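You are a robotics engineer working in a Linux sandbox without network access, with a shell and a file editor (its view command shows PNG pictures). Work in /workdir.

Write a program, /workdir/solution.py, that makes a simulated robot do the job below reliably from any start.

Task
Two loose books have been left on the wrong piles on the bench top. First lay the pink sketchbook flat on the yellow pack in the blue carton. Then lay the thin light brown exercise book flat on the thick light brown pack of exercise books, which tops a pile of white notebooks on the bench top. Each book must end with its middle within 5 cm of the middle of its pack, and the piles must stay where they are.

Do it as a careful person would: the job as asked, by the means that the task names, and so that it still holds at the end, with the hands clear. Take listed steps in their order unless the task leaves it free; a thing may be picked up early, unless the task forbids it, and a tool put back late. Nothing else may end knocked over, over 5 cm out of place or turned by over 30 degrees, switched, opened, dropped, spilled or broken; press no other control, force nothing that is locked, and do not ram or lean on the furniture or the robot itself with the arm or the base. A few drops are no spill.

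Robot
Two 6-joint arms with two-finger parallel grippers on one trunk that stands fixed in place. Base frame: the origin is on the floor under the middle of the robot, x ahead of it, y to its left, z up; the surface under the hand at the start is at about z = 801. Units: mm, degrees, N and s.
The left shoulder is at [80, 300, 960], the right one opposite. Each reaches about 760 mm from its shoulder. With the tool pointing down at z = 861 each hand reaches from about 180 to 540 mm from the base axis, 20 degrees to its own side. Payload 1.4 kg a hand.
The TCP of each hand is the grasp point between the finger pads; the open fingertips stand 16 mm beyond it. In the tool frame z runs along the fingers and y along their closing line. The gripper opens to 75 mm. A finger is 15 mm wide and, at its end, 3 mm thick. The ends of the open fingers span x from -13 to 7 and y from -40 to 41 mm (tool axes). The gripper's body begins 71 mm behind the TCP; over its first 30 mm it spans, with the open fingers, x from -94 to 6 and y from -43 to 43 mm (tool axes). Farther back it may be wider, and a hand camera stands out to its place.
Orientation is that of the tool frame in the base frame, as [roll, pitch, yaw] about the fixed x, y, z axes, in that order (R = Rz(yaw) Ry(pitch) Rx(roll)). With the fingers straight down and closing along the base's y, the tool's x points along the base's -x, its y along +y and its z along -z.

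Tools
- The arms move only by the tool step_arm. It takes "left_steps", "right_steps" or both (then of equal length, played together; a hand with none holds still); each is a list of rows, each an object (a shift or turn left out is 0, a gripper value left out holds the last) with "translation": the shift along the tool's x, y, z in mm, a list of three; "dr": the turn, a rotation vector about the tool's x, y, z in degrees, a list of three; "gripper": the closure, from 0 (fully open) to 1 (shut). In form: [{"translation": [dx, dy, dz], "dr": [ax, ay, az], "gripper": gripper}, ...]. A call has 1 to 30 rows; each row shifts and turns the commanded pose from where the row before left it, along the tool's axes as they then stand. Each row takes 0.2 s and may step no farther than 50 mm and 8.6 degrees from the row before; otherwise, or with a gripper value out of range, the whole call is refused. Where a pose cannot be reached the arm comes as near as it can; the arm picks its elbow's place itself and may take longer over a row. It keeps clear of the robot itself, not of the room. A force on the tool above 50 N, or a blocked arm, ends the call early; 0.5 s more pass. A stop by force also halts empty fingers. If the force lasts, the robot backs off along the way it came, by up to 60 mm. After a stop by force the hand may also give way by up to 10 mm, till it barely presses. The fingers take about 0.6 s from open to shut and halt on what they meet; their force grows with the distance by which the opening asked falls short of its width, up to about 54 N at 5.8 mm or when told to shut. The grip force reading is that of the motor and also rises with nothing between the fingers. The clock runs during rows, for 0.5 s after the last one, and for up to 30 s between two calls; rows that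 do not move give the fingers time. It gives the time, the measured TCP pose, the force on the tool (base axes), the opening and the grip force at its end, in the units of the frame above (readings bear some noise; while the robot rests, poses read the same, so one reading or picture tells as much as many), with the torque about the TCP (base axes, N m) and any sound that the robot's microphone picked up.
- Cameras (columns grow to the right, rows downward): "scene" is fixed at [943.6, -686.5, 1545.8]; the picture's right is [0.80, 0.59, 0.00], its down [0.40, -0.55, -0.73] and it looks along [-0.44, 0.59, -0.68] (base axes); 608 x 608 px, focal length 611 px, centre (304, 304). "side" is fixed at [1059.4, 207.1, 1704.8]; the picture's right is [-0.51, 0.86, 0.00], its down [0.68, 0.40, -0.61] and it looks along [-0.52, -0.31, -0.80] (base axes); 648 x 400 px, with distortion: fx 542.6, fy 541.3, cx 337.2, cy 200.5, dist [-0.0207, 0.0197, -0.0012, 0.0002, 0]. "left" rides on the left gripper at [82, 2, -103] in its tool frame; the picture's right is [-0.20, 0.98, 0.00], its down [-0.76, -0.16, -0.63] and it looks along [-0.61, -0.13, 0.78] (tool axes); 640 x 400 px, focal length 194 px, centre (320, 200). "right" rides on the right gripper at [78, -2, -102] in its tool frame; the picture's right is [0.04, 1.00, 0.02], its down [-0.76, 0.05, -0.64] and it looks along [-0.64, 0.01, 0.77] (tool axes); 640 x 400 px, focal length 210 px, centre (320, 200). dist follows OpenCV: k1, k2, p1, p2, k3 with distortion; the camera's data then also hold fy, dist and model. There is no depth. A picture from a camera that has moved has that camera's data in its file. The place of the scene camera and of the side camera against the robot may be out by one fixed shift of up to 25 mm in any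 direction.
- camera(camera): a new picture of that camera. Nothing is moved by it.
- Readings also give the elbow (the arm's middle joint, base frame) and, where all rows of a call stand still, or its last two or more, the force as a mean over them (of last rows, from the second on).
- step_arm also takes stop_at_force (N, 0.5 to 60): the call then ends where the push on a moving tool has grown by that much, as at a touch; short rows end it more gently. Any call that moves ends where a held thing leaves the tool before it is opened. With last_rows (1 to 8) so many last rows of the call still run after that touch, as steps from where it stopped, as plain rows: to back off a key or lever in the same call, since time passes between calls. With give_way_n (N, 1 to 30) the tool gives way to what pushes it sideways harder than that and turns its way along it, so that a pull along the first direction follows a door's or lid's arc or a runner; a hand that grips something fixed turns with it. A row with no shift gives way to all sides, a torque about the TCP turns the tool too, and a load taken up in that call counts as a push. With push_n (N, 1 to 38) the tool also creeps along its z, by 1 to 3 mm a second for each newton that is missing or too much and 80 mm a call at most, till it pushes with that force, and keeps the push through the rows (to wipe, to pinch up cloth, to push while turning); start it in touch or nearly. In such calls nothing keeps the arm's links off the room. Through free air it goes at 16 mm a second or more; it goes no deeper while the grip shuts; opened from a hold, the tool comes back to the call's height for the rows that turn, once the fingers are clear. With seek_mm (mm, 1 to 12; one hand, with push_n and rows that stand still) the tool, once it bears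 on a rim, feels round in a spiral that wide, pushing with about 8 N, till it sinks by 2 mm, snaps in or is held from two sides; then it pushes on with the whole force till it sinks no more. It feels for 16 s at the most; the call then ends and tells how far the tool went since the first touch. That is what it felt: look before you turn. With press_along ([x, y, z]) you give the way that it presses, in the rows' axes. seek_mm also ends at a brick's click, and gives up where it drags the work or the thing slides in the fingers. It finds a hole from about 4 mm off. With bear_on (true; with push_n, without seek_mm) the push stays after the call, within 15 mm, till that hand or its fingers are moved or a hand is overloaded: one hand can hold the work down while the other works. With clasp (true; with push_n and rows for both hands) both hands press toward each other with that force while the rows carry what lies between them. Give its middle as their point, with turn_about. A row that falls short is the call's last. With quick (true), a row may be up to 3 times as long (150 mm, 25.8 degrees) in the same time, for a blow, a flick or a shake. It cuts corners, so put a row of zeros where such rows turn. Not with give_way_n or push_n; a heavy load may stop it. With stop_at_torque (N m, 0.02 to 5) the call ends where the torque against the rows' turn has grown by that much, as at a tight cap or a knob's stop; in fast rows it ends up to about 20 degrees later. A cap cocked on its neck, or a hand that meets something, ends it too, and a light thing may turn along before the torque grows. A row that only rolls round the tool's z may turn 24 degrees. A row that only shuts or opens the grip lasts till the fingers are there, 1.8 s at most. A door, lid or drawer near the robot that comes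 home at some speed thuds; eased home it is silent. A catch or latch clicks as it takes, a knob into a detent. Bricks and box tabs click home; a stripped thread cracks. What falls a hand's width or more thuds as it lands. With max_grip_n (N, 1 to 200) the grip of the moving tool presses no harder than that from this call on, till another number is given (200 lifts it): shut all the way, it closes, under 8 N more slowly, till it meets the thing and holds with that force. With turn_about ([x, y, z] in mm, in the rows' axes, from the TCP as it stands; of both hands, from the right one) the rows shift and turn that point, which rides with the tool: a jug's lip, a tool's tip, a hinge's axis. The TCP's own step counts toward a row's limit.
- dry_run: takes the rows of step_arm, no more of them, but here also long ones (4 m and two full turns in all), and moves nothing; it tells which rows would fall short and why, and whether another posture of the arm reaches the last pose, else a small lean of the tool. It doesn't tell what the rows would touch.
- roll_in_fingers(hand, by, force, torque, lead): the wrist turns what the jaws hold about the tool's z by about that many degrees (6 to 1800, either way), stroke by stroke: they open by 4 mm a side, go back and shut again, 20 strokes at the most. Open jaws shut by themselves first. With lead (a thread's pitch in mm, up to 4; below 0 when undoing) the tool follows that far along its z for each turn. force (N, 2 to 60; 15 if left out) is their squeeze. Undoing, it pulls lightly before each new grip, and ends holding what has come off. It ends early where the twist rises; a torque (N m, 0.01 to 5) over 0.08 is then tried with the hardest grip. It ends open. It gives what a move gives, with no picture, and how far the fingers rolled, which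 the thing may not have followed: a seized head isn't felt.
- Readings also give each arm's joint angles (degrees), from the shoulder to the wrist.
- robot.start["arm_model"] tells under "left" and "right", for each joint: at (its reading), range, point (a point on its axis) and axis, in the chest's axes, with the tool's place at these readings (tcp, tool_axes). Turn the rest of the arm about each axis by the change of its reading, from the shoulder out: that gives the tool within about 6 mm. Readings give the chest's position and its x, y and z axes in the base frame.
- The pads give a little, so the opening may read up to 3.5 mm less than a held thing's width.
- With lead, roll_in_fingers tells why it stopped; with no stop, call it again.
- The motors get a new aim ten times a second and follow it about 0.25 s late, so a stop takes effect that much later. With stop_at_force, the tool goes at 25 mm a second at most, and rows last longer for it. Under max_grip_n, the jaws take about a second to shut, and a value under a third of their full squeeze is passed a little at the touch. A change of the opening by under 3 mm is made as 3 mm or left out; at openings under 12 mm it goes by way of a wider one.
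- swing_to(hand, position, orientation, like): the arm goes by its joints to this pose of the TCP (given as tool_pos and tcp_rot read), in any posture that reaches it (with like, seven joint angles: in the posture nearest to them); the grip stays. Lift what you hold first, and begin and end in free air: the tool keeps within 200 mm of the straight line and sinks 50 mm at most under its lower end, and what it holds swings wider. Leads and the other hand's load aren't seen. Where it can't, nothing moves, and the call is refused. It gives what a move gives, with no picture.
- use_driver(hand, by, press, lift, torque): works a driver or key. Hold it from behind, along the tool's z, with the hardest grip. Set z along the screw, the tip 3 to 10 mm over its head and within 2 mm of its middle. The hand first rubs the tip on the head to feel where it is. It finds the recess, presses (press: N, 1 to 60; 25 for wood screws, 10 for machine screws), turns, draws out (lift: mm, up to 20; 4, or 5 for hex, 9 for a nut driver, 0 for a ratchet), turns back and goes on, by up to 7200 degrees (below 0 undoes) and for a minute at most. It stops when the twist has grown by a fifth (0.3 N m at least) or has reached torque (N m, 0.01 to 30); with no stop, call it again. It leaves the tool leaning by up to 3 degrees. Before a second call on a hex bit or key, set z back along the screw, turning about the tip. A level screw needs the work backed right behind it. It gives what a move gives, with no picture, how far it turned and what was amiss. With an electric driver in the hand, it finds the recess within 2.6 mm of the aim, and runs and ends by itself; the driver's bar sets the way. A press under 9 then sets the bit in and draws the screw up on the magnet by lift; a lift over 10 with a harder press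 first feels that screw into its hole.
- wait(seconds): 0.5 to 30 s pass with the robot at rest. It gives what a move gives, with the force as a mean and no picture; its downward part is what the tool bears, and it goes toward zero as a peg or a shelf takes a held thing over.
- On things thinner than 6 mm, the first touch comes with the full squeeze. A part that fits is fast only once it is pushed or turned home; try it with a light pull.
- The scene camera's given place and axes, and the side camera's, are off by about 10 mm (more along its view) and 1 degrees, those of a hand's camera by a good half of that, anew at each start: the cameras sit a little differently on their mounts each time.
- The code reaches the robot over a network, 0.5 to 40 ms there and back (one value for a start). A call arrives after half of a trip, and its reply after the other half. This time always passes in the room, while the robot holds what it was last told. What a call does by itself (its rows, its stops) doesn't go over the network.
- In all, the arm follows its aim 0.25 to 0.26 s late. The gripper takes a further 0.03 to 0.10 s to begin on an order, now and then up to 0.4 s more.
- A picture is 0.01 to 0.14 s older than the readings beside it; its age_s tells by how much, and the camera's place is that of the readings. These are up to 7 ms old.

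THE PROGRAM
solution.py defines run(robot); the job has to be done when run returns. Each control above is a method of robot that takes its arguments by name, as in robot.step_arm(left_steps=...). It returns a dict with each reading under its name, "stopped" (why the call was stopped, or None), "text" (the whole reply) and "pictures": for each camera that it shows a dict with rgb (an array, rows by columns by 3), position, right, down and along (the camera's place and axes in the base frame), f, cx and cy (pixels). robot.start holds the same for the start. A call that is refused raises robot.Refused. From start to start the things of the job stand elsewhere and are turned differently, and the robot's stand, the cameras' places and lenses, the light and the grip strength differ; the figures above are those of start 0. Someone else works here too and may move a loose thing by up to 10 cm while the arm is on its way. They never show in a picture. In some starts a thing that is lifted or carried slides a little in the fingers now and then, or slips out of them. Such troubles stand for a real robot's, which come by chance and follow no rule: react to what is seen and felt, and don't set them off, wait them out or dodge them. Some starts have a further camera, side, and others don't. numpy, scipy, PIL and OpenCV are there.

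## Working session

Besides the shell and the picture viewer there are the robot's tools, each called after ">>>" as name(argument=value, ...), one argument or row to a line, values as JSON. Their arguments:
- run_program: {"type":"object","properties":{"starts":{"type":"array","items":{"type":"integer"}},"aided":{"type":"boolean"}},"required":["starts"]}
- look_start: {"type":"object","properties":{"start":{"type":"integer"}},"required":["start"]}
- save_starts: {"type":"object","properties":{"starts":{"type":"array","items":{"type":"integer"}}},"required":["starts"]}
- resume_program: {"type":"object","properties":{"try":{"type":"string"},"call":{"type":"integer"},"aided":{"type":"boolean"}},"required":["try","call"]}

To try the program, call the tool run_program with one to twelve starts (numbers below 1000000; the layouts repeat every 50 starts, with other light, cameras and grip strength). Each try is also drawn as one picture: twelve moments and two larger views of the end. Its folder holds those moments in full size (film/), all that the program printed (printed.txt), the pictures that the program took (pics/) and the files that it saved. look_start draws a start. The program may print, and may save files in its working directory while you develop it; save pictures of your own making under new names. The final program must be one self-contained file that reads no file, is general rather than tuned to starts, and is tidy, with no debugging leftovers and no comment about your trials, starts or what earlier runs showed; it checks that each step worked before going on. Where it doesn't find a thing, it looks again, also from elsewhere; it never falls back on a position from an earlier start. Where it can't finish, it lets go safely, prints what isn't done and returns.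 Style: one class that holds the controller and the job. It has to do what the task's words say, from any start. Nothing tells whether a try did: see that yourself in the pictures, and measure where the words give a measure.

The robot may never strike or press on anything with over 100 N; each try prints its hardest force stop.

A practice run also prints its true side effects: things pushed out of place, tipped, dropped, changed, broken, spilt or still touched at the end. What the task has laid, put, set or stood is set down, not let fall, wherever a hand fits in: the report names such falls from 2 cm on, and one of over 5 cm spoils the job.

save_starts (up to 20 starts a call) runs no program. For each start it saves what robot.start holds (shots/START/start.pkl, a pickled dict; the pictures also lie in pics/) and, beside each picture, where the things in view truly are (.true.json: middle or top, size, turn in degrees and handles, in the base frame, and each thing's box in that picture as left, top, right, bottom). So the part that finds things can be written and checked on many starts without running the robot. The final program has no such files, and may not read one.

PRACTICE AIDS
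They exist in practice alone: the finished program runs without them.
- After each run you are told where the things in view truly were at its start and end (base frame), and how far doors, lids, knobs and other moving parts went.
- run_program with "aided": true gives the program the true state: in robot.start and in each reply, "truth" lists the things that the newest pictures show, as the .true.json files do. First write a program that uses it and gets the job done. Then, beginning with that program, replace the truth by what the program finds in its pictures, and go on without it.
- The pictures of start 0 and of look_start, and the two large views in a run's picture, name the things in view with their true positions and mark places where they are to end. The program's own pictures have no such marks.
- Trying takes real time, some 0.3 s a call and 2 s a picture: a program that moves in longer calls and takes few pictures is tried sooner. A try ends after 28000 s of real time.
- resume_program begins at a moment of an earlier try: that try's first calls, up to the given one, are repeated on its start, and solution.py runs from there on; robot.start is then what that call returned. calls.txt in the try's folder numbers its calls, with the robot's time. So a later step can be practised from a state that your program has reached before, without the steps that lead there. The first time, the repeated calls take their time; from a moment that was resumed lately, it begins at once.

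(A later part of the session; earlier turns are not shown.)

>>> run_program(
  starts=[59,64,66,67,88,50,53,54,57,77],
  aided=true,
)

```text
start 59: the program ran to its end; ended at 124 s after 89 calls; force stops 0; side effects: none; picture: runs/017_start59/film.png
truly, at the start (base frame, mm): sketchbook middle [650.0, -9.0, 917.0], turned 45.0 degrees; small notebook pack of five middle [507.0, 270.0, 936.0], turned -92.0 degrees; exercise book middle [611.0, -274.0, 906.0], turned -87.0 degrees; exercise book pack of six middle [612.0, 17.0, 893.0], turned 45.0 degrees; small notebook pack of five middle [507.0, 270.0, 902.0], turned -93.0 degrees; small notebook pack of five middle [510.0, 270.0, 864.0], turned -92.0 degrees; small notebook pack of five middle [512.0, 273.0, 826.0], turned 85.0 degrees; display carton middle [519.0, 267.0, 857.0], turned -87.0 degrees; small notebook pack of five middle [656.0, -272.0, 888.0], turned -87.0 degrees; notebook pack of five middle [676.0, -271.0, 855.0], turned -87.0 degrees; notebook pack of five middle [676.0, -271.0, 820.0], turned -87.0 degrees; rubber stamp middle [613.0, -602.0, 842.0], turned -115.0 degrees; bench basket pull handle middle [587.0, 466.0, 1028.0], turned to -0.0 degrees (shut 0.0, open 140.0); bench basket front left wheel middle [698.0, 323.0, 834.0], turned to 0.0 degrees (shut 0.0, open 360.0); notebook pack of five middle [660.0, 16.0, 855.0], turned -5.0 degrees; notebook pack of five middle [663.0, 11.0, 820.0], turned -4.0 degrees
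truly, at the end (base frame, mm): sketchbook middle [480.0, 273.0, 955.0], turned 59.0 degrees; small notebook pack of five middle [507.0, 270.0, 935.0], turned -92.0 degrees; exercise book middle [598.0, 4.0, 916.0], turned -59.0 degrees; exercise book pack of six middle [611.0, 16.0, 893.0], turned 45.0 degrees; small notebook pack of five middle [507.0, 270.0, 901.0], turned -93.0 degrees; bench basket pull handle middle [587.0, 466.0, 1028.0], turned to -0.0 degrees (shut 0.0, open 140.0); small notebook pack of five middle [510.0, 270.0, 863.0], turned -92.0 degrees
truly, parts that move: bench basket pull handle turns from 0 (shut) to 140 (open) degrees: -0 at the start, -0 to -0 on the way, -0 at the end; bench basket front left wheel turns from 0 (shut) to 360 (open) degrees: 0 at the start, 0 to 0 on the way, 0 at the end; bench basket front handle turns from 0 (shut) to 92 (open) degrees: -0 at the start, -0 to -0 on the way, -0 at the end
push:sk pinch:sk lay:sk pinch:ex lay:ex [26, 16]

start 64: the program ran to its end; ended at 124 s after 84 calls; force stops 0; side effects: none; picture: runs/017_start64/film.png
truly, at the start (base frame, mm): sketchbook middle [688.0, 199.0, 917.0], turned 118.0 degrees; small notebook pack of five middle [544.0, 440.0, 935.0], turned -91.0 degrees; exercise book middle [679.0, -94.0, 905.0], turned -83.0 degrees; exercise book pack of six middle [652.0, 171.0, 893.0], turned 118.0 degrees; small notebook pack of five middle [544.0, 440.0, 901.0], turned -92.0 degrees; small notebook pack of five middle [536.0, 443.0, 825.0], turned 93.0 degrees; small notebook pack of five middle [547.0, 440.0, 863.0], turned -91.0 degrees; display carton middle [549.0, 440.0, 855.0], turned -83.0 degrees; rubber stamp middle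 [777.0, -351.0, 842.0], turned -79.0 degrees; small notebook pack of five middle [723.0, -88.0, 888.0], turned -83.0 degrees; notebook pack of five middle [743.0, -86.0, 855.0], turned -83.0 degrees; notebook pack of five middle [700.0, 190.0, 855.0], turned -11.0 degrees; notebook pack of five middle [743.0, -86.0, 820.0], turned -83.0 degrees; notebook pack of five middle [700.0, 190.0, 820.0], turned -11.0 degrees
truly, at the end (base frame, mm): sketchbook middle [519.0, 443.0, 955.0], turned 115.0 degrees; small notebook pack of five middle [544.0, 440.0, 935.0], turned -91.0 degrees; exercise book middle [626.0, 152.0, 915.0], turned -35.0 degrees; exercise book pack of six middle [652.0, 171.0, 893.0], turned 118.0 degrees; small notebook pack of five middle [544.0, 440.0, 901.0], turned -92.0 degrees; small notebook pack of five middle [547.0, 440.0, 863.0], turned -91.0 degrees; small notebook pack of five middle [536.0, 443.0, 825.0], turned 93.0 degrees
truly, parts that move: bench basket front left wheel turns from 0 (shut) to 360 (open) degrees: 0 at the start, 0 to 0 on the way, 0 at the end; bench basket pull handle turns from 0 (shut) to 140 (open) degrees: -0 at the start, -0 to -0 on the way, -0 at the end; bench basket front handle turns from 0 (shut) to 92 (open) degrees: -0 at the start, -0 to -0 on the way, -0 at the end
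push:sk pinch:sk lay:sk pinch:ex lay:ex [22, 30]

start 66: the program ran to its end; ended at 124 s after 93 calls; force stops 0; side effects: none; picture: runs/017_start66/film.png
truly, at the start (base frame, mm): sketchbook middle [715.0, -71.0, 905.0], turned 57.0 degrees; small notebook pack of five middle [571.0, 182.0, 923.0], turned -83.0 degrees; exercise book middle [685.0, -351.0, 893.0], turned -86.0 degrees; exercise book pack of six middle [672.0, -54.0, 880.0], turned 57.0 degrees; small notebook pack of five middle [571.0, 182.0, 889.0], turned -84.0 degrees; small notebook pack of five middle [574.0, 183.0, 851.0], turned -83.0 degrees; small notebook pack of five middle [576.0, 187.0, 813.0], turned 92.0 degrees; display carton middle [581.0, 188.0, 841.0], turned -86.0 degrees; small notebook pack of five middle [730.0, -348.0, 875.0], turned -86.0 degrees; notebook pack of five middle [750.0, -347.0, 843.0], turned -86.0 degrees; notebook pack of five middle [750.0, -347.0, 808.0], turned -86.0 degrees; bench basket pull handle middle [644.0, 388.0, 1016.0], turned to -0.0 degrees (shut 0.0, open 140.0); notebook pack of five middle [723.0, -56.0, 843.0], turned 16.0 degrees; notebook pack of five middle [719.0, -52.0, 808.0], turned 15.0 degrees; rubber stamp middle [719.0, -595.0, 829.0], turned -102.0 degrees
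truly, at the end (base frame, mm): sketchbook middle [549.0, 180.0, 942.0], turned 72.0 degrees; small notebook pack of five middle [571.0, 182.0, 923.0], turned -83.0 degrees; exercise book middle [663.0, -66.0, 903.0], turned -56.0 degrees; exercise book pack of six middle [672.0, -54.0, 880.0], turned 57.0 degrees
truly, parts that move: bench basket pull handle turns from 0 (shut) to 140 (open) degrees: -0 at the start, -0 to -0 on the way, -0 at the end; bench basket front handle turns from 0 (shut) to 92 (open) degrees: -0 at the start, -0 to -0 on the way, -0 at the end; bench basket front left wheel turns from 0 (shut) to 360 (open) degrees: 0 at the start, 0 to 0 on the way, 0 at the end; scanner power switch turns from -9 (shut) to 9 (open) degrees: 9 at the start, 9 to 9 on the way, 9 at the end
push:sk pinch:sk lay:sk pinch:ex lay:ex [21, 14]

start 67: the program ran to its end; ended at 129 s after 88 calls; force stops 0; side effects: none; picture: runs/017_start67/film.png
truly, at the start (base frame, mm): sketchbook middle [646.0, 3.0, 917.0], turned 14.0 degrees; small notebook pack of five middle [546.0, 300.0, 935.0], turned -96.0 degrees; exercise book middle [606.0, -245.0, 905.0], turned -90.0 degrees; exercise book pack of six middle [627.0, 45.0, 893.0], turned 14.0 degrees; small notebook pack of five middle [546.0, 300.0, 901.0], turned -97.0 degrees; display carton middle [543.0, 300.0, 854.0], turned -90.0 degrees; small notebook pack of five middle [549.0, 300.0, 863.0], turned -96.0 degrees; small notebook pack of five middle [548.0, 305.0, 825.0], turned 84.0 degrees; small notebook pack of five middle [651.0, -245.0, 888.0], turned -90.0 degrees; notebook pack of five middle [671.0, -245.0, 855.0], turned -90.0 degrees; notebook pack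 of five middle [671.0, -245.0, 820.0], turned -90.0 degrees; rubber stamp middle [620.0, -497.0, 842.0], turned -112.0 degrees; bench basket pull handle middle [621.0, 495.0, 1028.0], turned to -0.0 degrees (shut 0.0, open 140.0); bench basket front left wheel middle [725.0, 347.0, 834.0], turned to 0.0 degrees (shut 0.0, open 360.0); notebook pack of five middle [672.0, 43.0, 855.0], turned 5.0 degrees; notebook pack of five middle [669.0, 47.0, 820.0], turned 4.0 degrees
truly, at the end (base frame, mm): sketchbook middle [543.0, 302.0, 955.0], turned 43.0 degrees; small notebook pack of five middle [546.0, 300.0, 935.0], turned -96.0 degrees; exercise book middle [613.0, 47.0, 915.0], turned -83.0 degrees; exercise book pack of six middle [628.0, 45.0, 893.0], turned 14.0 degrees; small notebook pack of five middle [546.0, 300.0, 901.0], turned -97.0 degrees; small notebook pack of five middle [549.0, 300.0, 863.0], turned -96.0 degrees; bench basket pull handle middle [621.0, 495.0, 1028.0], turned to -0.0 degrees (shut 0.0, open 140.0)
truly, parts that move: bench basket pull handle turns from 0 (shut) to 140 (open) degrees: -0 at the start, -0 to -0 on the way, -0 at the end; bench basket front left wheel turns from 0 (shut) to 360 (open) degrees: 0 at the start, 0 to 0 on the way, 0 at the end; bench basket front handle turns from 0 (shut) to 92 (open) degrees: -0 at the start, -0 to -0 on the way, -0 at the end
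push:sk pinch:sk lay:sk pinch:ex lay:ex [3, 14]

start 88: the program ran to its end; ended at 125 s after 90 calls; force stops 0; side effects: none; picture: runs/017_start88/film.png
truly, at the start (base frame, mm): sketchbook middle [682.0, 28.0, 917.0], turned 90.0 degrees; small notebook pack of five middle [573.0, 289.0, 935.0], turned 91.0 degrees; exercise book middle [607.0, -259.0, 905.0], turned -93.0 degrees; exercise book pack of six middle [637.0, 19.0, 892.0], turned 90.0 degrees; small notebook pack of five middle [652.0, -261.0, 887.0], turned -93.0 degrees; small notebook pack of five middle [564.0, 288.0, 825.0], turned 90.0 degrees; small notebook pack of five middle [570.0, 289.0, 863.0], turned 91.0 degrees; small notebook pack of five middle [573.0, 289.0, 901.0], turned 90.0 degrees; display carton middle [569.0, 288.0, 853.0], turned -93.0 degrees; notebook pack of five middle [672.0, -262.0, 855.0], turned -93.0 degrees; notebook pack of five middle [672.0, -262.0, 820.0], turned -93.0 degrees; rubber stamp middle [611.0, -510.0, 841.0], turned -97.0 degrees; marker pen middle [699.0, -545.0, 811.0], turned -75.0 degrees; bench basket pull handle middle [656.0, 479.0, 1028.0], turned to -0.0 degrees (shut 0.0, open 140.0); notebook pack of five middle [697.0, 15.0, 855.0], turned -4.0 degrees; notebook pack of five middle [697.0, 15.0, 820.0], turned -4.0 degrees
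truly, at the end (base frame, mm): sketchbook middle [579.0, 285.0, 954.0], turned 124.0 degrees; small notebook pack of five middle [573.0, 289.0, 934.0], turned 91.0 degrees; exercise book middle [638.0, -18.0, 914.0], turned -43.0 degrees; exercise book pack of six middle [637.0, 20.0, 892.0], turned 89.0 degrees
truly, parts that move: bench basket pull handle turns from 0 (shut) to 140 (open) degrees: -0 at the start, -0 to -0 on the way, -0 at the end; bench basket front left wheel turns from 0 (shut) to 360 (open) degrees: 0 at the start, 0 to 0 on the way, 0 at the end; bench basket front handle turns from 0 (shut) to 92 (open) degrees: -0 at the start, -0 to -0 on the way, -0 at the end
push:sk pinch:sk lay:sk pinch:ex lay:ex [7, 36]

start 50: the program ran to its end; ended at 86 s after 66 calls; force stops 0; side effects: none; picture: runs/017_start50/film.png
truly, at the start (base frame, mm): sketchbook middle [675.0, -92.0, 916.0], turned -164.0 degrees; small notebook pack of five middle [613.0, 156.0, 934.0], turned -89.0 degrees; exercise book middle [663.0, -374.0, 904.0], turned -90.0 degrees; exercise book pack of six middle [696.0, -133.0, 891.0], turned -164.0 degrees; display carton middle [598.0, 171.0, 854.0], turned -90.0 degrees; small notebook pack of five middle [606.0, 172.0, 824.0], turned 87.0 degrees; small notebook pack of five middle [613.0, 156.0, 900.0], turned -90.0 degrees; small notebook pack of five middle [616.0, 156.0, 862.0], turned -89.0 degrees; bench basket pull handle middle [676.0, 366.0, 1027.0], turned to -0.0 degrees (shut 0.0, open 140.0); small notebook pack of five middle [708.0, -374.0, 886.0], turned -90.0 degrees; notebook pack of five middle [728.0, -374.0, 854.0], turned -90.0 degrees; notebook pack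 of five middle [728.0, -374.0, 819.0], turned -90.0 degrees; notebook pack of five middle [727.0, -104.0, 854.0], turned -2.0 degrees; notebook pack of five middle [727.0, -104.0, 819.0], turned -2.0 degrees; bench basket front left wheel middle [780.0, 218.0, 832.0], turned to 0.0 degrees (shut 0.0, open 360.0); bench basket front right wheel middle [781.0, 514.0, 832.0], turned to 0.0 degrees (shut 0.0, open 360.0)
truly, at the end (base frame, mm): sketchbook middle [586.0, 159.0, 953.0], turned -133.0 degrees; small notebook pack of five middle [613.0, 156.0, 934.0], turned -89.0 degrees; exercise book middle [673.0, -137.0, 914.0], turned -80.0 degrees; exercise book pack of six middle [696.0, -133.0, 891.0], turned -164.0 degrees
truly, parts that move: bench basket pull handle turns from 0 (shut) to 140 (open) degrees: -0 at the start, -0 to -0 on the way, -0 at the end; bench basket front left wheel turns from 0 (shut) to 360 (open) degrees: 0 at the start, 0 to 0 on the way, 0 at the end; bench basket front right wheel turns from 0 (shut) to 360 (open) degrees: 0 at the start, 0 to 0 on the way, 0 at the end; bench basket front handle turns from 0 (shut) to 92 (open) degrees: -0 at the start, -0 to -0 on the way, -0 at the end
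pinch:sk lay:sk pinch:ex lay:ex [26, 22]

start 53: the program ran to its end; ended at 93 s after 74 calls; force stops 0; side effects: none; picture: runs/017_start53/film.png
truly, at the start (base frame, mm): sketchbook middle [631.0, 31.0, 919.0], turned -157.0 degrees; small notebook pack of five middle [552.0, 260.0, 937.0], turned -88.0 degrees; exercise book middle [635.0, -281.0, 907.0], turned -88.0 degrees; exercise book pack of six middle [657.0, -7.0, 894.0], turned -157.0 degrees; small notebook pack of five middle [552.0, 260.0, 903.0], turned -89.0 degrees; small notebook pack of five middle [555.0, 260.0, 865.0], turned -88.0 degrees; display carton middle [551.0, 262.0, 857.0], turned -88.0 degrees; small notebook pack of five middle [550.0, 259.0, 827.0], turned 89.0 degrees; small notebook pack of five middle [680.0, -279.0, 889.0], turned -88.0 degrees; notebook pack of five middle [700.0, -278.0, 857.0], turned -88.0 degrees; notebook pack of five middle [700.0, -278.0, 822.0], turned -88.0 degrees; rubber stamp middle [646.0, -569.0, 843.0], turned -43.0 degrees; bench basket pull handle middle [622.0, 459.0, 1030.0], turned to -0.0 degrees (shut 0.0, open 140.0); bench basket front left wheel middle [732.0, 315.0, 835.0], turned to 0.0 degrees (shut 0.0, open 360.0); notebook pack of five middle [692.0, 14.0, 857.0], turned 5.0 degrees; notebook pack of five middle [692.0, 14.0, 822.0], turned 5.0 degrees
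truly, at the end (base frame, mm): sketchbook middle [521.0, 260.0, 956.0], turned -119.0 degrees; small notebook pack of five middle [552.0, 260.0, 937.0], turned -88.0 degrees; exercise book middle [634.0, -12.0, 917.0], turned -68.0 degrees; exercise book pack of six middle [657.0, -7.0, 894.0], turned -157.0 degrees
truly, parts that move: bench basket pull handle turns from 0 (shut) to 140 (open) degrees: -0 at the start, -0 to -0 on the way, -0 at the end; bench basket front left wheel turns from 0 (shut) to 360 (open) degrees: 0 at the start, 0 to 0 on the way, 0 at the end; bench basket front handle turns from 0 (shut) to 92 (open) degrees: -0 at the start, -0 to -0 on the way, -0 at the end
pinch:sk lay:sk pinch:ex lay:ex [29, 23]

start 54: the program ran to its end; ended at 92 s after 68 calls; force stops 0; side effects: none; picture: runs/017_start54/film.png
truly, at the start (base frame, mm): sketchbook middle [665.0, 64.0, 905.0], turned -35.0 degrees; small notebook pack of five middle [601.0, 344.0, 923.0], turned -98.0 degrees; exercise book middle [639.0, -197.0, 893.0], turned -93.0 degrees; exercise book pack of six middle [684.0, 106.0, 880.0], turned -35.0 degrees; small notebook pack of five middle [601.0, 344.0, 889.0], turned -99.0 degrees; small notebook pack of five middle [604.0, 344.0, 851.0], turned -98.0 degrees; display carton middle [600.0, 350.0, 844.0], turned -93.0 degrees; small notebook pack of five middle [684.0, -199.0, 875.0], turned -93.0 degrees; small notebook pack of five middle [605.0, 351.0, 813.0], turned 78.0 degrees; notebook pack of five middle [704.0, -200.0, 843.0], turned -93.0 degrees; notebook pack of five middle [704.0, -200.0, 808.0], turned -93.0 degrees; rubber stamp middle [686.0, -470.0, 829.0], turned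 -113.0 degrees; marker pen middle [782.0, -414.0, 799.0], turned -122.0 degrees
truly, at the end (base frame, mm): sketchbook middle [599.0, 332.0, 942.0], turned -15.0 degrees; small notebook pack of five middle [601.0, 344.0, 923.0], turned -98.0 degrees; exercise book middle [664.0, 126.0, 903.0], turned -93.0 degrees; exercise book pack of six middle [684.0, 106.0, 880.0], turned -35.0 degrees
truly, parts that move: bench basket front left wheel turns from 0 (shut) to 360 (open) degrees: 0 at the start, 0 to 0 on the way, 0 at the end; bench basket pull handle turns from 0 (shut) to 140 (open) degrees: -0 at the start, -0 to -0 on the way, -0 at the end; bench basket front handle turns from 0 (shut) to 92 (open) degrees: -0 at the start, -0 to -0 on the way, -0 at the end
pinch:sk lay:sk pinch:ex lay:ex [11, 28]

start 57: the program ran to its end; ended at 94 s after 71 calls; force stops 0; side effects: none; picture: runs/017_start57/film.png
truly, at the start (base frame, mm): sketchbook middle [631.0, -64.0, 912.0], turned -100.0 degrees; small notebook pack of five middle [595.0, 220.0, 930.0], turned -96.0 degrees; exercise book middle [613.0, -342.0, 900.0], turned -95.0 degrees; exercise book pack of six middle [677.0, -64.0, 887.0], turned -100.0 degrees; small notebook pack of five middle [658.0, -346.0, 882.0], turned -95.0 degrees; notebook pack of five middle [678.0, -348.0, 850.0], turned -95.0 degrees; notebook pack of five middle [678.0, -348.0, 815.0], turned -95.0 degrees; small notebook pack of five middle [595.0, 220.0, 896.0], turned -97.0 degrees; small notebook pack of five middle [598.0, 219.0, 858.0], turned -96.0 degrees; small notebook pack of five middle [599.0, 218.0, 820.0], turned 82.0 degrees; display carton middle [598.0, 207.0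, 852.0], turned -95.0 degrees; notebook pack of five middle [711.0, -58.0, 850.0], turned 2.0 degrees; notebook pack of five middle [711.0, -58.0, 815.0], turned 2.0 degrees; rubber stamp middle [673.0, -600.0, 836.0], turned -113.0 degrees; bench basket pull handle middle [693.0, 394.0, 1023.0], turned to -0.0 degrees (shut 0.0, open 140.0)
truly, at the end (base frame, mm): sketchbook middle [593.0, 205.0, 949.0], turned -51.0 degrees; small notebook pack of five middle [595.0, 220.0, 930.0], turned -96.0 degrees; exercise book middle [678.0, -83.0, 910.0], turned -87.0 degrees; exercise book pack of six middle [677.0, -64.0, 887.0], turned -100.0 degrees
truly, parts that move: bench basket pull handle turns from 0 (shut) to 140 (open) degrees: -0 at the start, -0 to -0 on the way, -0 at the end; bench basket front handle turns from 0 (shut) to 92 (open) degrees: -0 at the start, -0 to -0 on the way, -0 at the end; bench basket front left wheel turns from 0 (shut) to 360 (open) degrees: 0 at the start, 0 to 0 on the way, 0 at the end; scanner power switch turns from -9 (shut) to 9 (open) degrees: 9 at the start, 9 to 9 on the way, 9 at the end
pinch:sk lay:sk pinch:ex lay:ex [15, 18]

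start 77: the program ran to its end; ended at 134 s after 88 calls; force stops 0; side effects: none; picture: runs/017_start77/film.png
truly, at the start (base frame, mm): sketchbook middle [668.0, 142.0, 915.0], turned 86.0 degrees; small notebook pack of five middle [596.0, 396.0, 933.0], turned -96.0 degrees; exercise book middle [599.0, -138.0, 903.0], turned -97.0 degrees; exercise book pack of six middle [622.0, 137.0, 890.0], turned 86.0 degrees; rubber stamp middle [557.0, -422.0, 839.0], turned -151.0 degrees; small notebook pack of five middle [643.0, -143.0, 885.0], turned -97.0 degrees; small notebook pack of five middle [596.0, 396.0, 899.0], turned -98.0 degrees; small notebook pack of five middle [598.0, 396.0, 861.0], turned -96.0 degrees; notebook pack of five middle [663.0, -146.0, 853.0], turned -97.0 degrees; small notebook pack of five middle [594.0, 408.0, 823.0], turned 76.0 degrees; display carton middle [598.0, 411.0, 854.0], turned -97.0 degrees; notebook pack of five middle [663.0, -146.0, 818.0], turned -97.0 degrees; marker pen middle [753.0, -367.0, 809.0], turned -136.0 degrees; ink pad middle [691.0, -567.0, 808.0], turned -97.0 degrees; notebook pack of five middle [684.0, 143.0, 853.0], turned 13.0 degrees; notebook pack of five middle [684.0, 143.0, 818.0], turned 13.0 degrees
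truly, at the end (base frame, mm): sketchbook middle [591.0, 393.0, 952.0], turned 112.0 degrees; small notebook pack of five middle [596.0, 396.0, 933.0], turned -96.0 degrees; exercise book middle [621.0, 98.0, 912.0], turned -36.0 degrees; exercise book pack of six middle [622.0, 136.0, 890.0], turned 86.0 degrees
truly, parts that move: bench basket pull handle turns from 0 (shut) to 140 (open) degrees: -0 at the start, -0 to -0 on the way, -0 at the end; bench basket front handle turns from 0 (shut) to 92 (open) degrees: -0 at the start, -0 to -0 on the way, -0 at the end
push:sk pinch:sk lay:sk pinch:ex lay:ex [3, 37]
```

View /workdir/runs/017_start77/film.png

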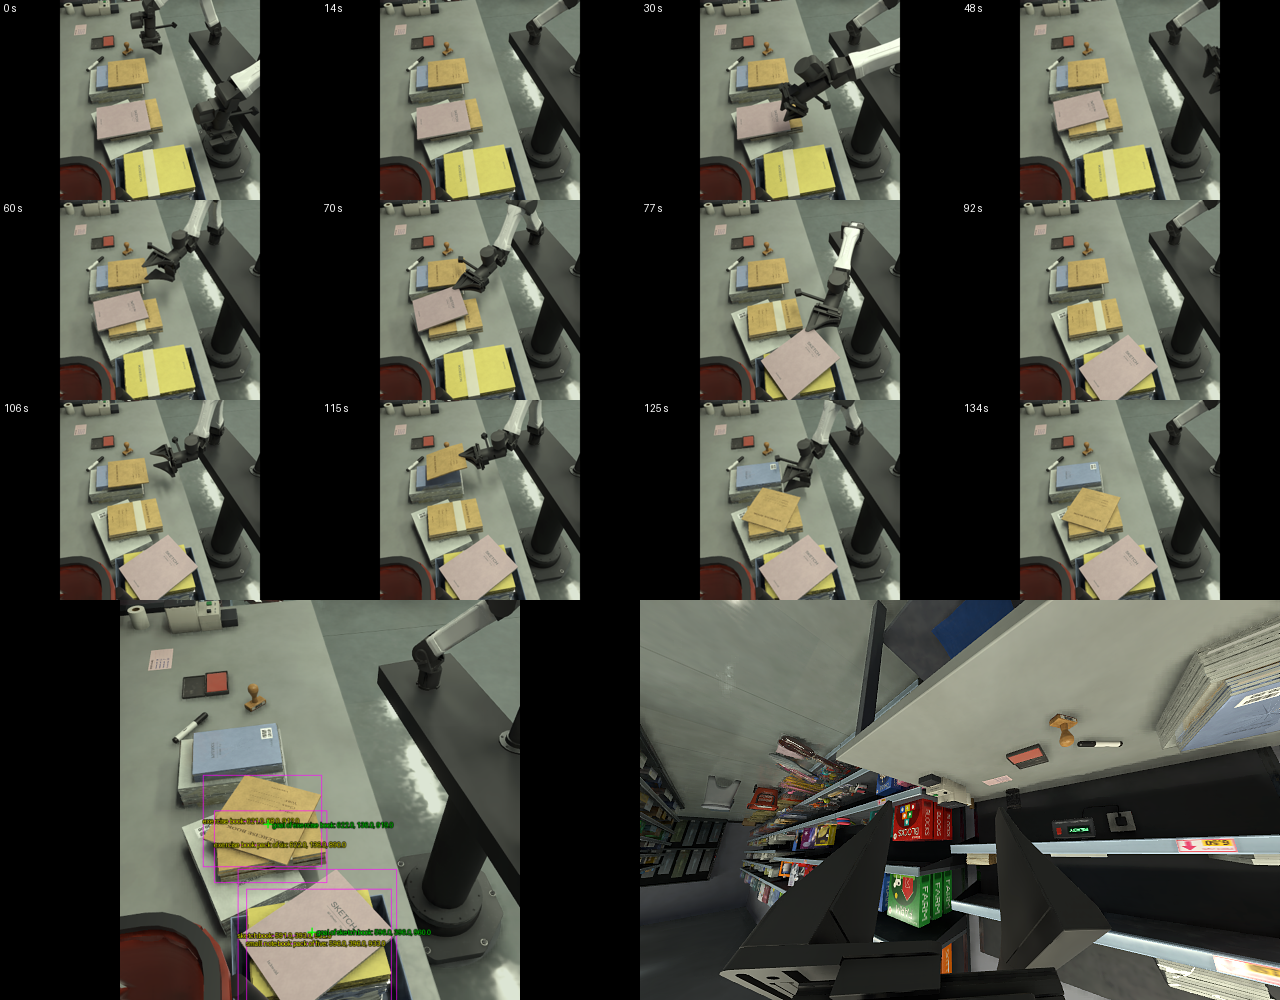

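>>> run_program(
  starts=[1005,2112,3213,4315,5420,6524,7625,8726,9828,10929,11030,12131],
)

```text
start 1005: the program ran to its end; ended at 89 s after 68 calls; force stops 0; side effects: none; picture: runs/018_start1005/film.png
truly, at the start (base frame, mm): sketchbook middle [617.0, 154.0, 906.0], turned -128.0 degrees; small notebook pack of five middle [539.0, 424.0, 924.0], turned -90.0 degrees; exercise book middle [600.0, -121.0, 894.0], turned -90.0 degrees; exercise book pack of six middle [657.0, 133.0, 881.0], turned -128.0 degrees; small notebook pack of five middle [539.0, 424.0, 890.0], turned -92.0 degrees; small notebook pack of five middle [541.0, 424.0, 852.0], turned -91.0 degrees; display carton middle [540.0, 425.0, 843.0], turned -90.0 degrees; small notebook pack of five middle [536.0, 430.0, 814.0], turned 89.0 degrees; rubber stamp middle [670.0, -409.0, 830.0], turned -112.0 degrees; small notebook pack of five middle [645.0, -121.0, 876.0], turned -90.0 degrees; notebook pack of five middle [665.0, -121.0, 844.0], turned -90.0 degrees; notebook pack of five middle [665.0, -121.0, 809.0], turned -90.0 degrees; notebook pack of five middle [670.0, 157.0, 844.0], turned 15.0 degrees; notebook pack of five middle [670.0, 157.0, 809.0], turned 15.0 degrees
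truly, at the end (base frame, mm): sketchbook middle [512.0, 426.0, 943.0], turned -118.0 degrees; small notebook pack of five middle [539.0, 424.0, 924.0], turned -90.0 degrees; exercise book middle [649.0, 122.0, 904.0], turned -70.0 degrees; exercise book pack of six middle [657.0, 133.0, 881.0], turned -128.0 degrees; small notebook pack of five middle [539.0, 424.0, 890.0], turned -92.0 degrees; small notebook pack of five middle [541.0, 424.0, 852.0], turned -91.0 degrees
truly, parts that move: bench basket front left wheel turns from 0 (shut) to 360 (open) degrees: 0 at the start, 0 to 0 on the way, 0 at the end; bench basket pull handle turns from 0 (shut) to 140 (open) degrees: -0 at the start, -0 to -0 on the way, -0 at the end; bench basket front handle turns from 0 (shut) to 92 (open) degrees: -0 at the start, -0 to -0 on the way, -0 at the end
pinch:sk lay:sk pinch:ex lay:ex [25, 14]

start 2112: the program ran to its end; ended at 88 s after 68 calls; force stops 0; side effects: none; picture: runs/018_start2112/film.png
truly, at the start (base frame, mm): sketchbook middle [653.0, -61.0, 911.0], turned 3.0 degrees; small notebook pack of five middle [579.0, 228.0, 929.0], turned -95.0 degrees; exercise book middle [640.0, -310.0, 900.0], turned -90.0 degrees; exercise book pack of six middle [641.0, -16.0, 887.0], turned 3.0 degrees; display carton middle [576.0, 235.0, 850.0], turned -90.0 degrees; small notebook pack of five middle [579.0, 228.0, 895.0], turned -96.0 degrees; small notebook pack of five middle [577.0, 234.0, 819.0], turned 85.0 degrees; small notebook pack of five middle [582.0, 227.0, 857.0], turned -95.0 degrees; small notebook pack of five middle [685.0, -310.0, 882.0], turned -90.0 degrees; notebook pack of five middle [705.0,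 -310.0, 849.0], turned -90.0 degrees; notebook pack of five middle [705.0, -310.0, 814.0], turned -90.0 degrees; bench basket pull handle middle [653.0, 430.0, 1022.0], turned to -0.0 degrees (shut 0.0, open 140.0); notebook pack of five middle [697.0, -37.0, 849.0], turned -6.0 degrees; notebook pack of five middle [697.0, -37.0, 814.0], turned -6.0 degrees; rubber stamp middle [708.0, -620.0, 836.0], turned -108.0 degrees
truly, at the end (base frame, mm): sketchbook middle [577.0, 226.0, 949.0], turned 21.0 degrees; small notebook pack of five middle [579.0, 228.0, 929.0], turned -95.0 degrees; exercise book middle [620.0, -14.0, 909.0], turned -90.0 degrees; exercise book pack of six middle [641.0, -16.0, 887.0], turned 3.0 degrees
truly, parts that move: bench basket pull handle turns from 0 (shut) to 140 (open) degrees: -0 at the start, -0 to -0 on the way, -0 at the end; bench basket front handle turns from 0 (shut) to 92 (open) degrees: -0 at the start, -0 to -0 on the way, -0 at the end; bench basket front left wheel turns from 0 (shut) to 360 (open) degrees: 0 at the start, 0 to 0 on the way, 0 at the end
pinch:sk lay:sk pinch:ex lay:ex [1, 21]

start 3213: the program ran to its end; ended at 92 s after 71 calls; force stops 0; side effects: none; picture: runs/018_start3213/film.png
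truly, at the start (base frame, mm): sketchbook middle [634.0, 114.0, 912.0], turned 0.0 degrees; small notebook pack of five middle [505.0, 414.0, 930.0], turned -92.0 degrees; exercise book middle [631.0, -119.0, 900.0], turned -85.0 degrees; exercise book pack of six middle [625.0, 159.0, 887.0], turned 0.0 degrees; small notebook pack of five middle [505.0, 414.0, 896.0], turned -93.0 degrees; small notebook pack of five middle [508.0, 414.0, 858.0], turned -92.0 degrees; display carton middle [515.0, 418.0, 850.0], turned -85.0 degrees; small notebook pack of five middle [510.0, 422.0, 820.0], turned 95.0 degrees; notebook pack of five middle [661.0, 155.0, 850.0], turned 4.0 degrees; notebook pack of five middle [661.0, 155.0, 815.0], turned 4.0 degrees; rubber stamp middle [669.0, -384.0, 836.0], turned -80.0 degrees; small notebook pack of five middle [676.0, -114.0, 882.0], turned -85.0 degrees; notebook pack of five middle [695.0, -113.0, 850.0], turned -85.0 degrees; notebook pack of five middle [695.0, -113.0, 815.0], turned -85.0 degrees; bench basket front left wheel middle [691.0, 482.0, 828.0], turned to 0.0 degrees (shut 0.0, open 360.0); marker pen middle [813.0, -416.0, 807.0], turned -46.0 degrees
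truly, at the end (base frame, mm): sketchbook middle [505.0, 410.0, 949.0], turned 30.0 degrees; small notebook pack of five middle [505.0, 414.0, 930.0], turned -92.0 degrees; exercise book middle [604.0, 163.0, 910.0], turned -83.0 degrees; exercise book pack of six middle [625.0, 159.0, 887.0], turned 0.0 degrees; small notebook pack of five middle [505.0, 414.0, 896.0], turned -93.0 degrees; small notebook pack of five middle [508.0, 414.0, 858.0], turned -92.0 degrees; display carton middle [515.0, 418.0, 850.0], turned -85.0 degrees; small notebook pack of five middle [510.0, 422.0, 820.0], turned 95.0 degrees
truly, parts that move: bench basket front left wheel turns from 0 (shut) to 360 (open) degrees: 0 at the start, 0 to 0 on the way, 0 at the end; bench basket pull handle turns from 0 (shut) to 140 (open) degrees: -0 at the start, -0 to -0 on the way, -0 at the end; bench basket front handle turns from 0 (shut) to 92 (open) degrees: -0 at the start, -0 to -0 on the way, -0 at the end
pinch:sk lay:sk pinch:ex lay:ex [4, 21]

start 4315: the program ran to its end; ended at 92 s after 67 calls; force stops 0; side effects: none; picture: runs/018_start4315/film.png
truly, at the start (base frame, mm): sketchbook middle [678.0, -115.0, 913.0], turned -169.0 degrees; small notebook pack of five middle [625.0, 115.0, 931.0], turned -93.0 degrees; exercise book middle [662.0, -425.0, 901.0], turned -91.0 degrees; exercise book pack of six middle [695.0, -157.0, 889.0], turned -169.0 degrees; display carton middle [609.0, 121.0, 852.0], turned -91.0 degrees; small notebook pack of five middle [610.0, 121.0, 821.0], turned 91.0 degrees; small notebook pack of five middle [625.0, 115.0, 897.0], turned -94.0 degrees; small notebook pack of five middle [628.0, 114.0,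 859.0], turned -93.0 degrees; bench basket pull handle middle [691.0, 315.0, 1024.0], turned to -0.0 degrees (shut 0.0, open 140.0); small notebook pack of five middle [707.0, -426.0, 884.0], turned -91.0 degrees; notebook pack of five middle [727.0, -426.0, 851.0], turned -91.0 degrees; notebook pack of five middle [727.0, -426.0, 816.0], turned -91.0 degrees; notebook pack of five middle [723.0, -140.0, 851.0], turned 8.0 degrees; notebook pack of five middle [723.0, -140.0, 816.0], turned 8.0 degrees; bench basket front left wheel middle [792.0, 164.0, 830.0], turned to 0.0 degrees (shut 0.0, open 360.0); bench basket front right wheel middle [799.0, 460.0, 830.0], turned to 0.0 degrees (shut 0.0, open 360.0)
truly, at the end (base frame, mm): sketchbook middle [631.0, 126.0, 951.0], turned 144.0 degrees; small notebook pack of five middle [625.0, 115.0, 931.0], turned -93.0 degrees; exercise book middle [679.0, -162.0, 911.0], turned -81.0 degrees; exercise book pack of six middle [695.0, -157.0, 889.0], turned -169.0 degrees
truly, parts that move: bench basket pull handle turns from 0 (shut) to 140 (open) degrees: -0 at the start, -0 to -0 on the way, -0 at the end; bench basket front left wheel turns from 0 (shut) to 360 (open) degrees: 0 at the start, 0 to 0 on the way, 0 at the end; bench basket front right wheel turns from 0 (shut) to 360 (open) degrees: 0 at the start, 0 to 0 on the way, 0 at the end; bench basket front handle turns from 0 (shut) to 92 (open) degrees: -0 at the start, -0 to -0 on the way, -0 at the end; scanner power switch turns from -9 (shut) to 9 (open) degrees: 9 at the start, 9 to 9 on the way, 9 at the end
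pinch:sk lay:sk pinch:ex lay:ex [16, 17]

start 5420: the program ran to its end; ended at 115 s after 83 calls; force stops 0; side effects: none; picture: runs/018_start5420/film.png
truly, at the start (base frame, mm): sketchbook middle [710.0, 25.0, 911.0], turned 142.0 degrees; small notebook pack of five middle [588.0, 275.0, 929.0], turned -88.0 degrees; exercise book middle [695.0, -276.0, 899.0], turned -87.0 degrees; exercise book pack of six middle [689.0, -16.0, 886.0], turned 142.0 degrees; small notebook pack of five middle [588.0, 275.0, 895.0], turned -89.0 degrees; small notebook pack of five middle [583.0, 270.0, 819.0], turned 88.0 degrees; small notebook pack of five middle [591.0, 275.0, 857.0], turned -88.0 degrees; display carton middle [600.0, 264.0, 849.0], turned -87.0 degrees; small notebook pack of five middle [740.0, -274.0, 881.0], turned -87.0 degrees; notebook pack of five middle [760.0, -273.0, 849.0], turned -87.0 degrees; notebook pack of five middle [760.0, -273.0, 814.0], turned -87.0 degrees; rubber stamp middle [705.0, -578.0, 835.0], turned -27.0 degrees; bench basket pull handle middle [667.0, 463.0, 1022.0], turned to -0.0 degrees (shut 0.0, open 140.0)
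truly, at the end (base frame, mm): sketchbook middle [569.0, 271.0, 948.0], turned 135.0 degrees; small notebook pack of five middle [588.0, 275.0, 929.0], turned -88.0 degrees; exercise book middle [671.0, 1.0, 909.0], turned -86.0 degrees; exercise book pack of six middle [689.0, -16.0, 886.0], turned 142.0 degrees
truly, parts that move: bench basket pull handle turns from 0 (shut) to 140 (open) degrees: -0 at the start, -0 to -0 on the way, -0 at the end; bench basket front left wheel turns from 0 (shut) to 360 (open) degrees: 0 at the start, 0 to 0 on the way, 0 at the end; bench basket front handle turns from 0 (shut) to 92 (open) degrees: -0 at the start, -0 to -0 on the way, -0 at the end
push:sk pinch:sk lay:sk pinch:ex lay:ex [17, 26]

start 6524: the program ran to its end; ended at 131 s after 92 calls; force stops 0; side effects: none; picture: runs/018_start6524/film.png
truly, at the start (base frame, mm): sketchbook middle [709.0, 0.0, 916.0], turned 111.0 degrees; small notebook pack of five middle [591.0, 273.0, 934.0], turned -87.0 degrees; exercise book middle [680.0, -270.0, 904.0], turned -87.0 degrees; exercise book pack of six middle [670.0, -25.0, 891.0], turned 111.0 degrees; small notebook pack of five middle [579.0, 278.0, 824.0], turned 99.0 degrees; small notebook pack of five middle [591.0, 273.0, 900.0], turned -89.0 degrees; small notebook pack of five middle [594.0, 273.0, 862.0], turned -87.0 degrees; display carton middle [591.0, 272.0, 856.0], turned -87.0 degrees; small notebook pack of five middle [725.0, -268.0, 886.0], turned -87.0 degrees; notebook pack of five middle [745.0, -267.0, 854.0], turned -87.0 degrees; notebook pack of five middle [745.0, -267.0, 819.0], turned -87.0 degrees; bench basket pull handle middle [660.0,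 470.0, 1027.0], turned to -0.0 degrees (shut 0.0, open 140.0)
truly, at the end (base frame, mm): sketchbook middle [587.0, 281.0, 953.0], turned 58.0 degrees; small notebook pack of five middle [591.0, 273.0, 934.0], turned -87.0 degrees; exercise book middle [664.0, -3.0, 914.0], turned -96.0 degrees; exercise book pack of six middle [670.0, -25.0, 891.0], turned 111.0 degrees
truly, parts that move: bench basket pull handle turns from 0 (shut) to 140 (open) degrees: -0 at the start, -0 to -0 on the way, -0 at the end; bench basket front handle turns from 0 (shut) to 92 (open) degrees: -0 at the start, -0 to -0 on the way, -0 at the end; bench basket front right wheel turns from 0 (shut) to 360 (open) degrees: 0 at the start, 0 to 0 on the way, 0 at the end; white grid notebook cover turns from 0 (shut) to 180 (open) degrees: -0 at the start, -0 to -0 on the way, -0 at the end
push:sk pinch:sk lay:sk pinch:ex lay:ex [9, 24]

start 7625: the program ran to its end; ended at 122 s after 86 calls; force stops 0; side effects: none; picture: runs/018_start7625/film.png
truly, at the start (base frame, mm): sketchbook middle [706.0, -98.0, 917.0], turned 72.0 degrees; small notebook pack of five middle [627.0, 178.0, 935.0], turned -94.0 degrees; exercise book middle [653.0, -363.0, 905.0], turned -94.0 degrees; exercise book pack of six middle [661.0, -92.0, 893.0], turned 72.0 degrees; display carton middle [624.0, 185.0, 854.0], turned -94.0 degrees; small notebook pack of five middle [627.0, 178.0, 901.0], turned -96.0 degrees; small notebook pack of five middle [623.0, 184.0, 825.0], turned 91.0 degrees; small notebook pack of five middle [630.0, 178.0, 863.0], turned -95.0 degrees; small notebook pack of five middle [698.0, -366.0, 888.0], turned -94.0 degrees; notebook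 pack of five middle [718.0, -367.0, 855.0], turned -94.0 degrees; notebook pack of five middle [718.0, -367.0, 820.0], turned -94.0 degrees; bench basket pull handle middle [714.0, 374.0, 1028.0], turned to -0.0 degrees (shut 0.0, open 140.0); notebook pack of five middle [725.0, -81.0, 855.0], turned 13.0 degrees; notebook pack of five middle [725.0, -81.0, 820.0], turned 12.0 degrees; bench basket front left wheel middle [809.0, 220.0, 834.0], turned to 0.0 degrees (shut 0.0, open 360.0)
truly, at the end (base frame, mm): sketchbook middle [625.0, 166.0, 954.0], turned 124.0 degrees; small notebook pack of five middle [627.0, 178.0, 935.0], turned -94.0 degrees; exercise book middle [660.0, -96.0, 915.0], turned -66.0 degrees; exercise book pack of six middle [661.0, -92.0, 893.0], turned 72.0 degrees
truly, parts that move: bench basket pull handle turns from 0 (shut) to 140 (open) degrees: -0 at the start, -0 to -0 on the way, -0 at the end; bench basket front left wheel turns from 0 (shut) to 360 (open) degrees: 0 at the start, 0 to 0 on the way, 0 at the end; bench basket front handle turns from 0 (shut) to 92 (open) degrees: -0 at the start, -0 to -0 on the way, -0 at the end; scanner power switch turns from -9 (shut) to 9 (open) degrees: 9 at the start, 9 to 9 on the way, 9 at the end
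push:sk pinch:sk lay:sk pinch:ex lay:ex [11, 4]

start 8726: the program ran to its end; ended at 89 s after 69 calls; force stops 0; side effects: none; picture: runs/018_start8726/film.png
truly, at the start (base frame, mm): sketchbook middle [624.0, 163.0, 924.0], turned -154.0 degrees; small notebook pack of five middle [531.0, 400.0, 943.0], turned -89.0 degrees; exercise book middle [621.0, -141.0, 913.0], turned -87.0 degrees; exercise book pack of six middle [652.0, 126.0, 900.0], turned -154.0 degrees; small notebook pack of five middle [531.0, 400.0, 909.0], turned -91.0 degrees; display carton middle [528.0, 400.0, 863.0], turned -87.0 degrees; small notebook pack of five middle [533.0, 400.0, 871.0], turned -90.0 degrees; small notebook pack of five middle [533.0, 400.0, 833.0], turned 89.0 degrees; rubber stamp middle [651.0, -377.0, 849.0], turned -37.0 degrees; small notebook pack of five middle [666.0, -138.0, 895.0], turned -87.0 degrees; notebook pack of five middle [686.0, -137.0, 862.0], turned -87.0 degrees; notebook pack of five middle [686.0, -137.0, 827.0], turned -87.0 degrees; notebook pack of five middle [683.0, 148.0, 862.0], turned 5.0 degrees; notebook pack of five middle [683.0, 148.0, 827.0], turned 5.0 degrees; ink pad middle [721.0, -592.0, 818.0], turned -144.0 degrees; bench basket front left wheel middle [708.0, 457.0, 841.0], turned to 0.0 degrees (shut 0.0, open 360.0)
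truly, at the end (base frame, mm): sketchbook middle [503.0, 397.0, 962.0], turned -125.0 degrees; small notebook pack of five middle [531.0, 400.0, 943.0], turned -89.0 degrees; exercise book middle [633.0, 121.0, 923.0], turned -77.0 degrees; exercise book pack of six middle [652.0, 126.0, 900.0], turned -154.0 degrees; small notebook pack of five middle [531.0, 400.0, 909.0], turned -91.0 degrees; small notebook pack of five middle [533.0, 400.0, 871.0], turned -90.0 degrees; display carton middle [528.0, 400.0, 863.0], turned -87.0 degrees; small notebook pack of five middle [533.0, 400.0, 833.0], turned 89.0 degrees
truly, parts that move: bench basket front left wheel turns from 0 (shut) to 360 (open) degrees: 0 at the start, 0 to 0 on the way, 0 at the end; bench basket pull handle turns from 0 (shut) to 140 (open) degrees: -0 at the start, -0 to -0 on the way, -0 at the end; bench basket front handle turns from 0 (shut) to 92 (open) degrees: -0 at the start, -0 to -0 on the way, -0 at the end
pinch:sk lay:sk pinch:ex lay:ex [25, 20]

start 9828: the program ran to its end; ended at 90 s after 70 calls; force stops 0; side effects: none; picture: runs/018_start9828/film.png
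truly, at the start (base frame, mm): sketchbook middle [583.0, -95.0, 909.0], turned -47.0 degrees; small notebook pack of five middle [526.0, 189.0, 928.0], turned -98.0 degrees; exercise book middle [548.0, -350.0, 898.0], turned -95.0 degrees; exercise book pack of six middle [610.0, -59.0, 885.0], turned -47.0 degrees; small notebook pack of five middle [593.0, -354.0, 880.0], turned -95.0 degrees; notebook pack of five middle [613.0, -356.0, 847.0], turned -95.0 degrees; notebook pack of five middle [613.0, -356.0, 812.0], turned -95.0 degrees; small notebook pack of five middle [526.0, 189.0, 894.0], turned -99.0 degrees; small notebook pack of five middle [529.0, 189.0, 856.0], turned -98.0 degrees; small notebook pack of five middle [532.0, 204.0, 818.0], turned 84.0 degrees; display carton middle [536.0, 199.0, 847.0], turned -95.0 degrees; notebook pack of five middle [636.0, -76.0, 847.0], turned 2.0 degrees; rubber stamp middle [502.0, -615.0, 834.0], turned -46.0 degrees; notebook pack of five middle [634.0, -72.0, 812.0], turned 2.0 degrees; bench basket pull handle middle [631.0, 386.0, 1021.0], turned to -0.0 degrees (shut 0.0, open 140.0); bench basket front left wheel middle [721.0, 229.0, 826.0], turned to 0.0 degrees (shut 0.0, open 360.0)
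truly, at the end (base frame, mm): sketchbook middle [528.0, 185.0, 947.0], turned 20.0 degrees; small notebook pack of five middle [526.0, 189.0, 928.0], turned -98.0 degrees; exercise book middle [594.0, -36.0, 907.0], turned -84.0 degrees; exercise book pack of six middle [610.0, -59.0, 885.0], turned -47.0 degrees
truly, parts that move: bench basket pull handle turns from 0 (shut) to 140 (open) degrees: -0 at the start, -0 to -0 on the way, -0 at the end; bench basket front left wheel turns from 0 (shut) to 360 (open) degrees: 0 at the start, 0 to 0 on the way, 0 at the end; bench basket front handle turns from 0 (shut) to 92 (open) degrees: -0 at the start, -0 to -0 on the way, -0 at the end
pinch:sk lay:sk pinch:ex lay:ex [5, 25]

start 10929: the program ran to its end; ended at 94 s after 69 calls; force stops 0; side effects: none; picture: runs/018_start10929/film.png
truly, at the start (base frame, mm): sketchbook middle [659.0, -49.0, 915.0], turned -44.0 degrees; small notebook pack of five middle [567.0, 249.0, 933.0], turned 100.0 degrees; exercise book middle [657.0, -296.0, 903.0], turned -87.0 degrees; exercise book pack of six middle [684.0, -10.0, 890.0], turned -44.0 degrees; small notebook pack of five middle [564.0, 248.0, 861.0], turned 100.0 degrees; small notebook pack of five middle [567.0, 249.0, 899.0], turned 99.0 degrees; display carton middle [568.0, 245.0, 853.0], turned -87.0 degrees; small notebook pack of five middle [570.0, 244.0, 823.0], turned -81.0 degrees; small notebook pack of five middle [702.0, -294.0, 885.0], turned -87.0 degrees; notebook pack of five middle [722.0, -293.0, 853.0], turned -87.0 degrees; notebook pack of five middle [722.0, -293.0, 818.0], turned -87.0 degrees; bench basket pull handle middle [637.0, 444.0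, 1026.0], turned to -0.0 degrees (shut 0.0, open 140.0); notebook pack of five middle [700.0, -17.0, 853.0], turned 4.0 degrees; notebook pack of five middle [705.0, -20.0, 818.0], turned 4.0 degrees; bench basket front left wheel middle [748.0, 300.0, 831.0], turned to 0.0 degrees (shut 0.0, open 360.0)
truly, at the end (base frame, mm): sketchbook middle [573.0, 229.0, 953.0], turned 26.0 degrees; small notebook pack of five middle [567.0, 249.0, 933.0], turned 100.0 degrees; exercise book middle [673.0, 11.0, 913.0], turned -88.0 degrees; exercise book pack of six middle [684.0, -10.0, 890.0], turned -44.0 degrees
truly, parts that move: bench basket pull handle turns from 0 (shut) to 140 (open) degrees: -0 at the start, -0 to -0 on the way, -0 at the end; bench basket front left wheel turns from 0 (shut) to 360 (open) degrees: 0 at the start, 0 to 0 on the way, 0 at the end; bench basket front handle turns from 0 (shut) to 92 (open) degrees: -0 at the start, -0 to -0 on the way, -0 at the end
pinch:sk lay:sk pinch:ex lay:ex [22, 21]

start 11030: the program ran to its end; ended at 99 s after 76 calls; force stops 0; side effects: none; picture: runs/018_start11030/film.png
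truly, at the start (base frame, mm): sketchbook middle [668.0, 81.0, 917.0], turned -96.0 degrees; small notebook pack of five middle [608.0, 338.0, 935.0], turned -86.0 degrees; exercise book middle [693.0, -195.0, 905.0], turned -87.0 degrees; exercise book pack of six middle [713.0, 85.0, 892.0], turned -96.0 degrees; small notebook pack of five middle [608.0, 338.0, 901.0], turned -87.0 degrees; display carton middle [602.0, 347.0, 856.0], turned -87.0 degrees; small notebook pack of five middle [611.0, 338.0, 863.0], turned -86.0 degrees; small notebook pack of five middle [738.0, -193.0, 887.0], turned -87.0 degrees; notebook pack of five middle [758.0, -192.0, 855.0], turned -87.0 degrees; notebook pack of five middle [758.0, -192.0, 820.0], turned -87.0 degrees; bench basket pull handle middle [671.0, 545.0, 1028.0], turned to -0.0 degrees (shut 0.0, open 140.0); bench basket front left wheel middle [782.0, 402.0, 833.0], turned to 0.0 degrees (shut 0.0, open 360.0); notebook pack of five middle [738.0, 72.0, 855.0], turned -15.0 degrees; notebook pack of five middle [738.0, 72.0, 820.0], turned -15.0 degrees; rubber stamp middle [800.0, -480.0, 841.0], turned -106.0 degrees
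truly, at the end (base frame, mm): sketchbook middle [612.0, 329.0, 954.0], turned -49.0 degrees; small notebook pack of five middle [608.0, 338.0, 935.0], turned -86.0 degrees; exercise book middle [716.0, 81.0, 915.0], turned -68.0 degrees; exercise book pack of six middle [713.0, 85.0, 892.0], turned -96.0 degrees
truly, parts that move: bench basket pull handle turns from 0 (shut) to 140 (open) degrees: -0 at the start, -0 to -0 on the way, -0 at the end; bench basket front left wheel turns from 0 (shut) to 360 (open) degrees: 0 at the start, 0 to 0 on the way, 0 at the end; bench basket front handle turns from 0 (shut) to 92 (open) degrees: -0 at the start, -0 to -0 on the way, -0 at the end
pinch:sk lay:sk pinch:ex lay:ex [9, 5]

start 12131: the program ran to its end; ended at 159 s after 111 calls; force stops 0; side effects: none; picture: runs/018_start12131/film.png
truly, at the start (base frame, mm): sketchbook middle [607.0, -81.0, 910.0], turned 54.0 degrees; small notebook pack of five middle [511.0, 213.0, 928.0], turned -91.0 degrees; exercise book middle [536.0, -328.0, 898.0], turned -96.0 degrees; exercise book pack of six middle [565.0, -62.0, 886.0], turned 54.0 degrees; small notebook pack of five middle [581.0, -332.0, 881.0], turned -96.0 degrees; notebook pack of five middle [601.0, -334.0, 848.0], turned -96.0 degrees; notebook pack of five middle [601.0, -334.0, 813.0], turned -96.0 degrees; small notebook pack of five middle [511.0, 213.0, 894.0], turned -92.0 degrees; small notebook pack of five middle [514.0, 213.0, 856.0], turned -91.0 degrees; small notebook pack of five middle [515.0, 228.0, 818.0], turned 86.0 degrees; display carton middle [524.0, 221.0, 848.0], turned -96.0 degrees; rubber stamp middle [511.0, -614.0, 835.0], turned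 -146.0 degrees; notebook pack of five middle [632.0, -65.0, 848.0], turned -3.0 degrees; notebook pack of five middle [632.0, -65.0, 813.0], turned -3.0 degrees; bench basket pull handle middle [620.0, 407.0, 1021.0], turned to -0.0 degrees (shut 0.0, open 140.0); bench basket front left wheel middle [710.0, 250.0, 827.0], turned to 0.0 degrees (shut 0.0, open 360.0)
truly, at the end (base frame, mm): sketchbook middle [487.0, 216.0, 948.0], turned 52.0 degrees; small notebook pack of five middle [511.0, 213.0, 928.0], turned -91.0 degrees; exercise book middle [563.0, -68.0, 908.0], turned -66.0 degrees; exercise book pack of six middle [565.0, -63.0, 886.0], turned 54.0 degrees; small notebook pack of five middle [511.0, 213.0, 894.0], turned -92.0 degrees; bench basket pull handle middle [620.0, 407.0, 1021.0], turned to -0.0 degrees (shut 0.0, open 140.0)
truly, parts that move: bench basket pull handle turns from 0 (shut) to 140 (open) degrees: -0 at the start, -0 to -0 on the way, -0 at the end; bench basket front left wheel turns from 0 (shut) to 360 (open) degrees: 0 at the start, 0 to 0 on the way, 0 at the end; bench basket front handle turns from 0 (shut) to 92 (open) degrees: -0 at the start, -0 to -0 on the way, -0 at the end
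push:sk push:sk pinch:sk lay:sk pinch:ex lay:ex [22, 5]
```

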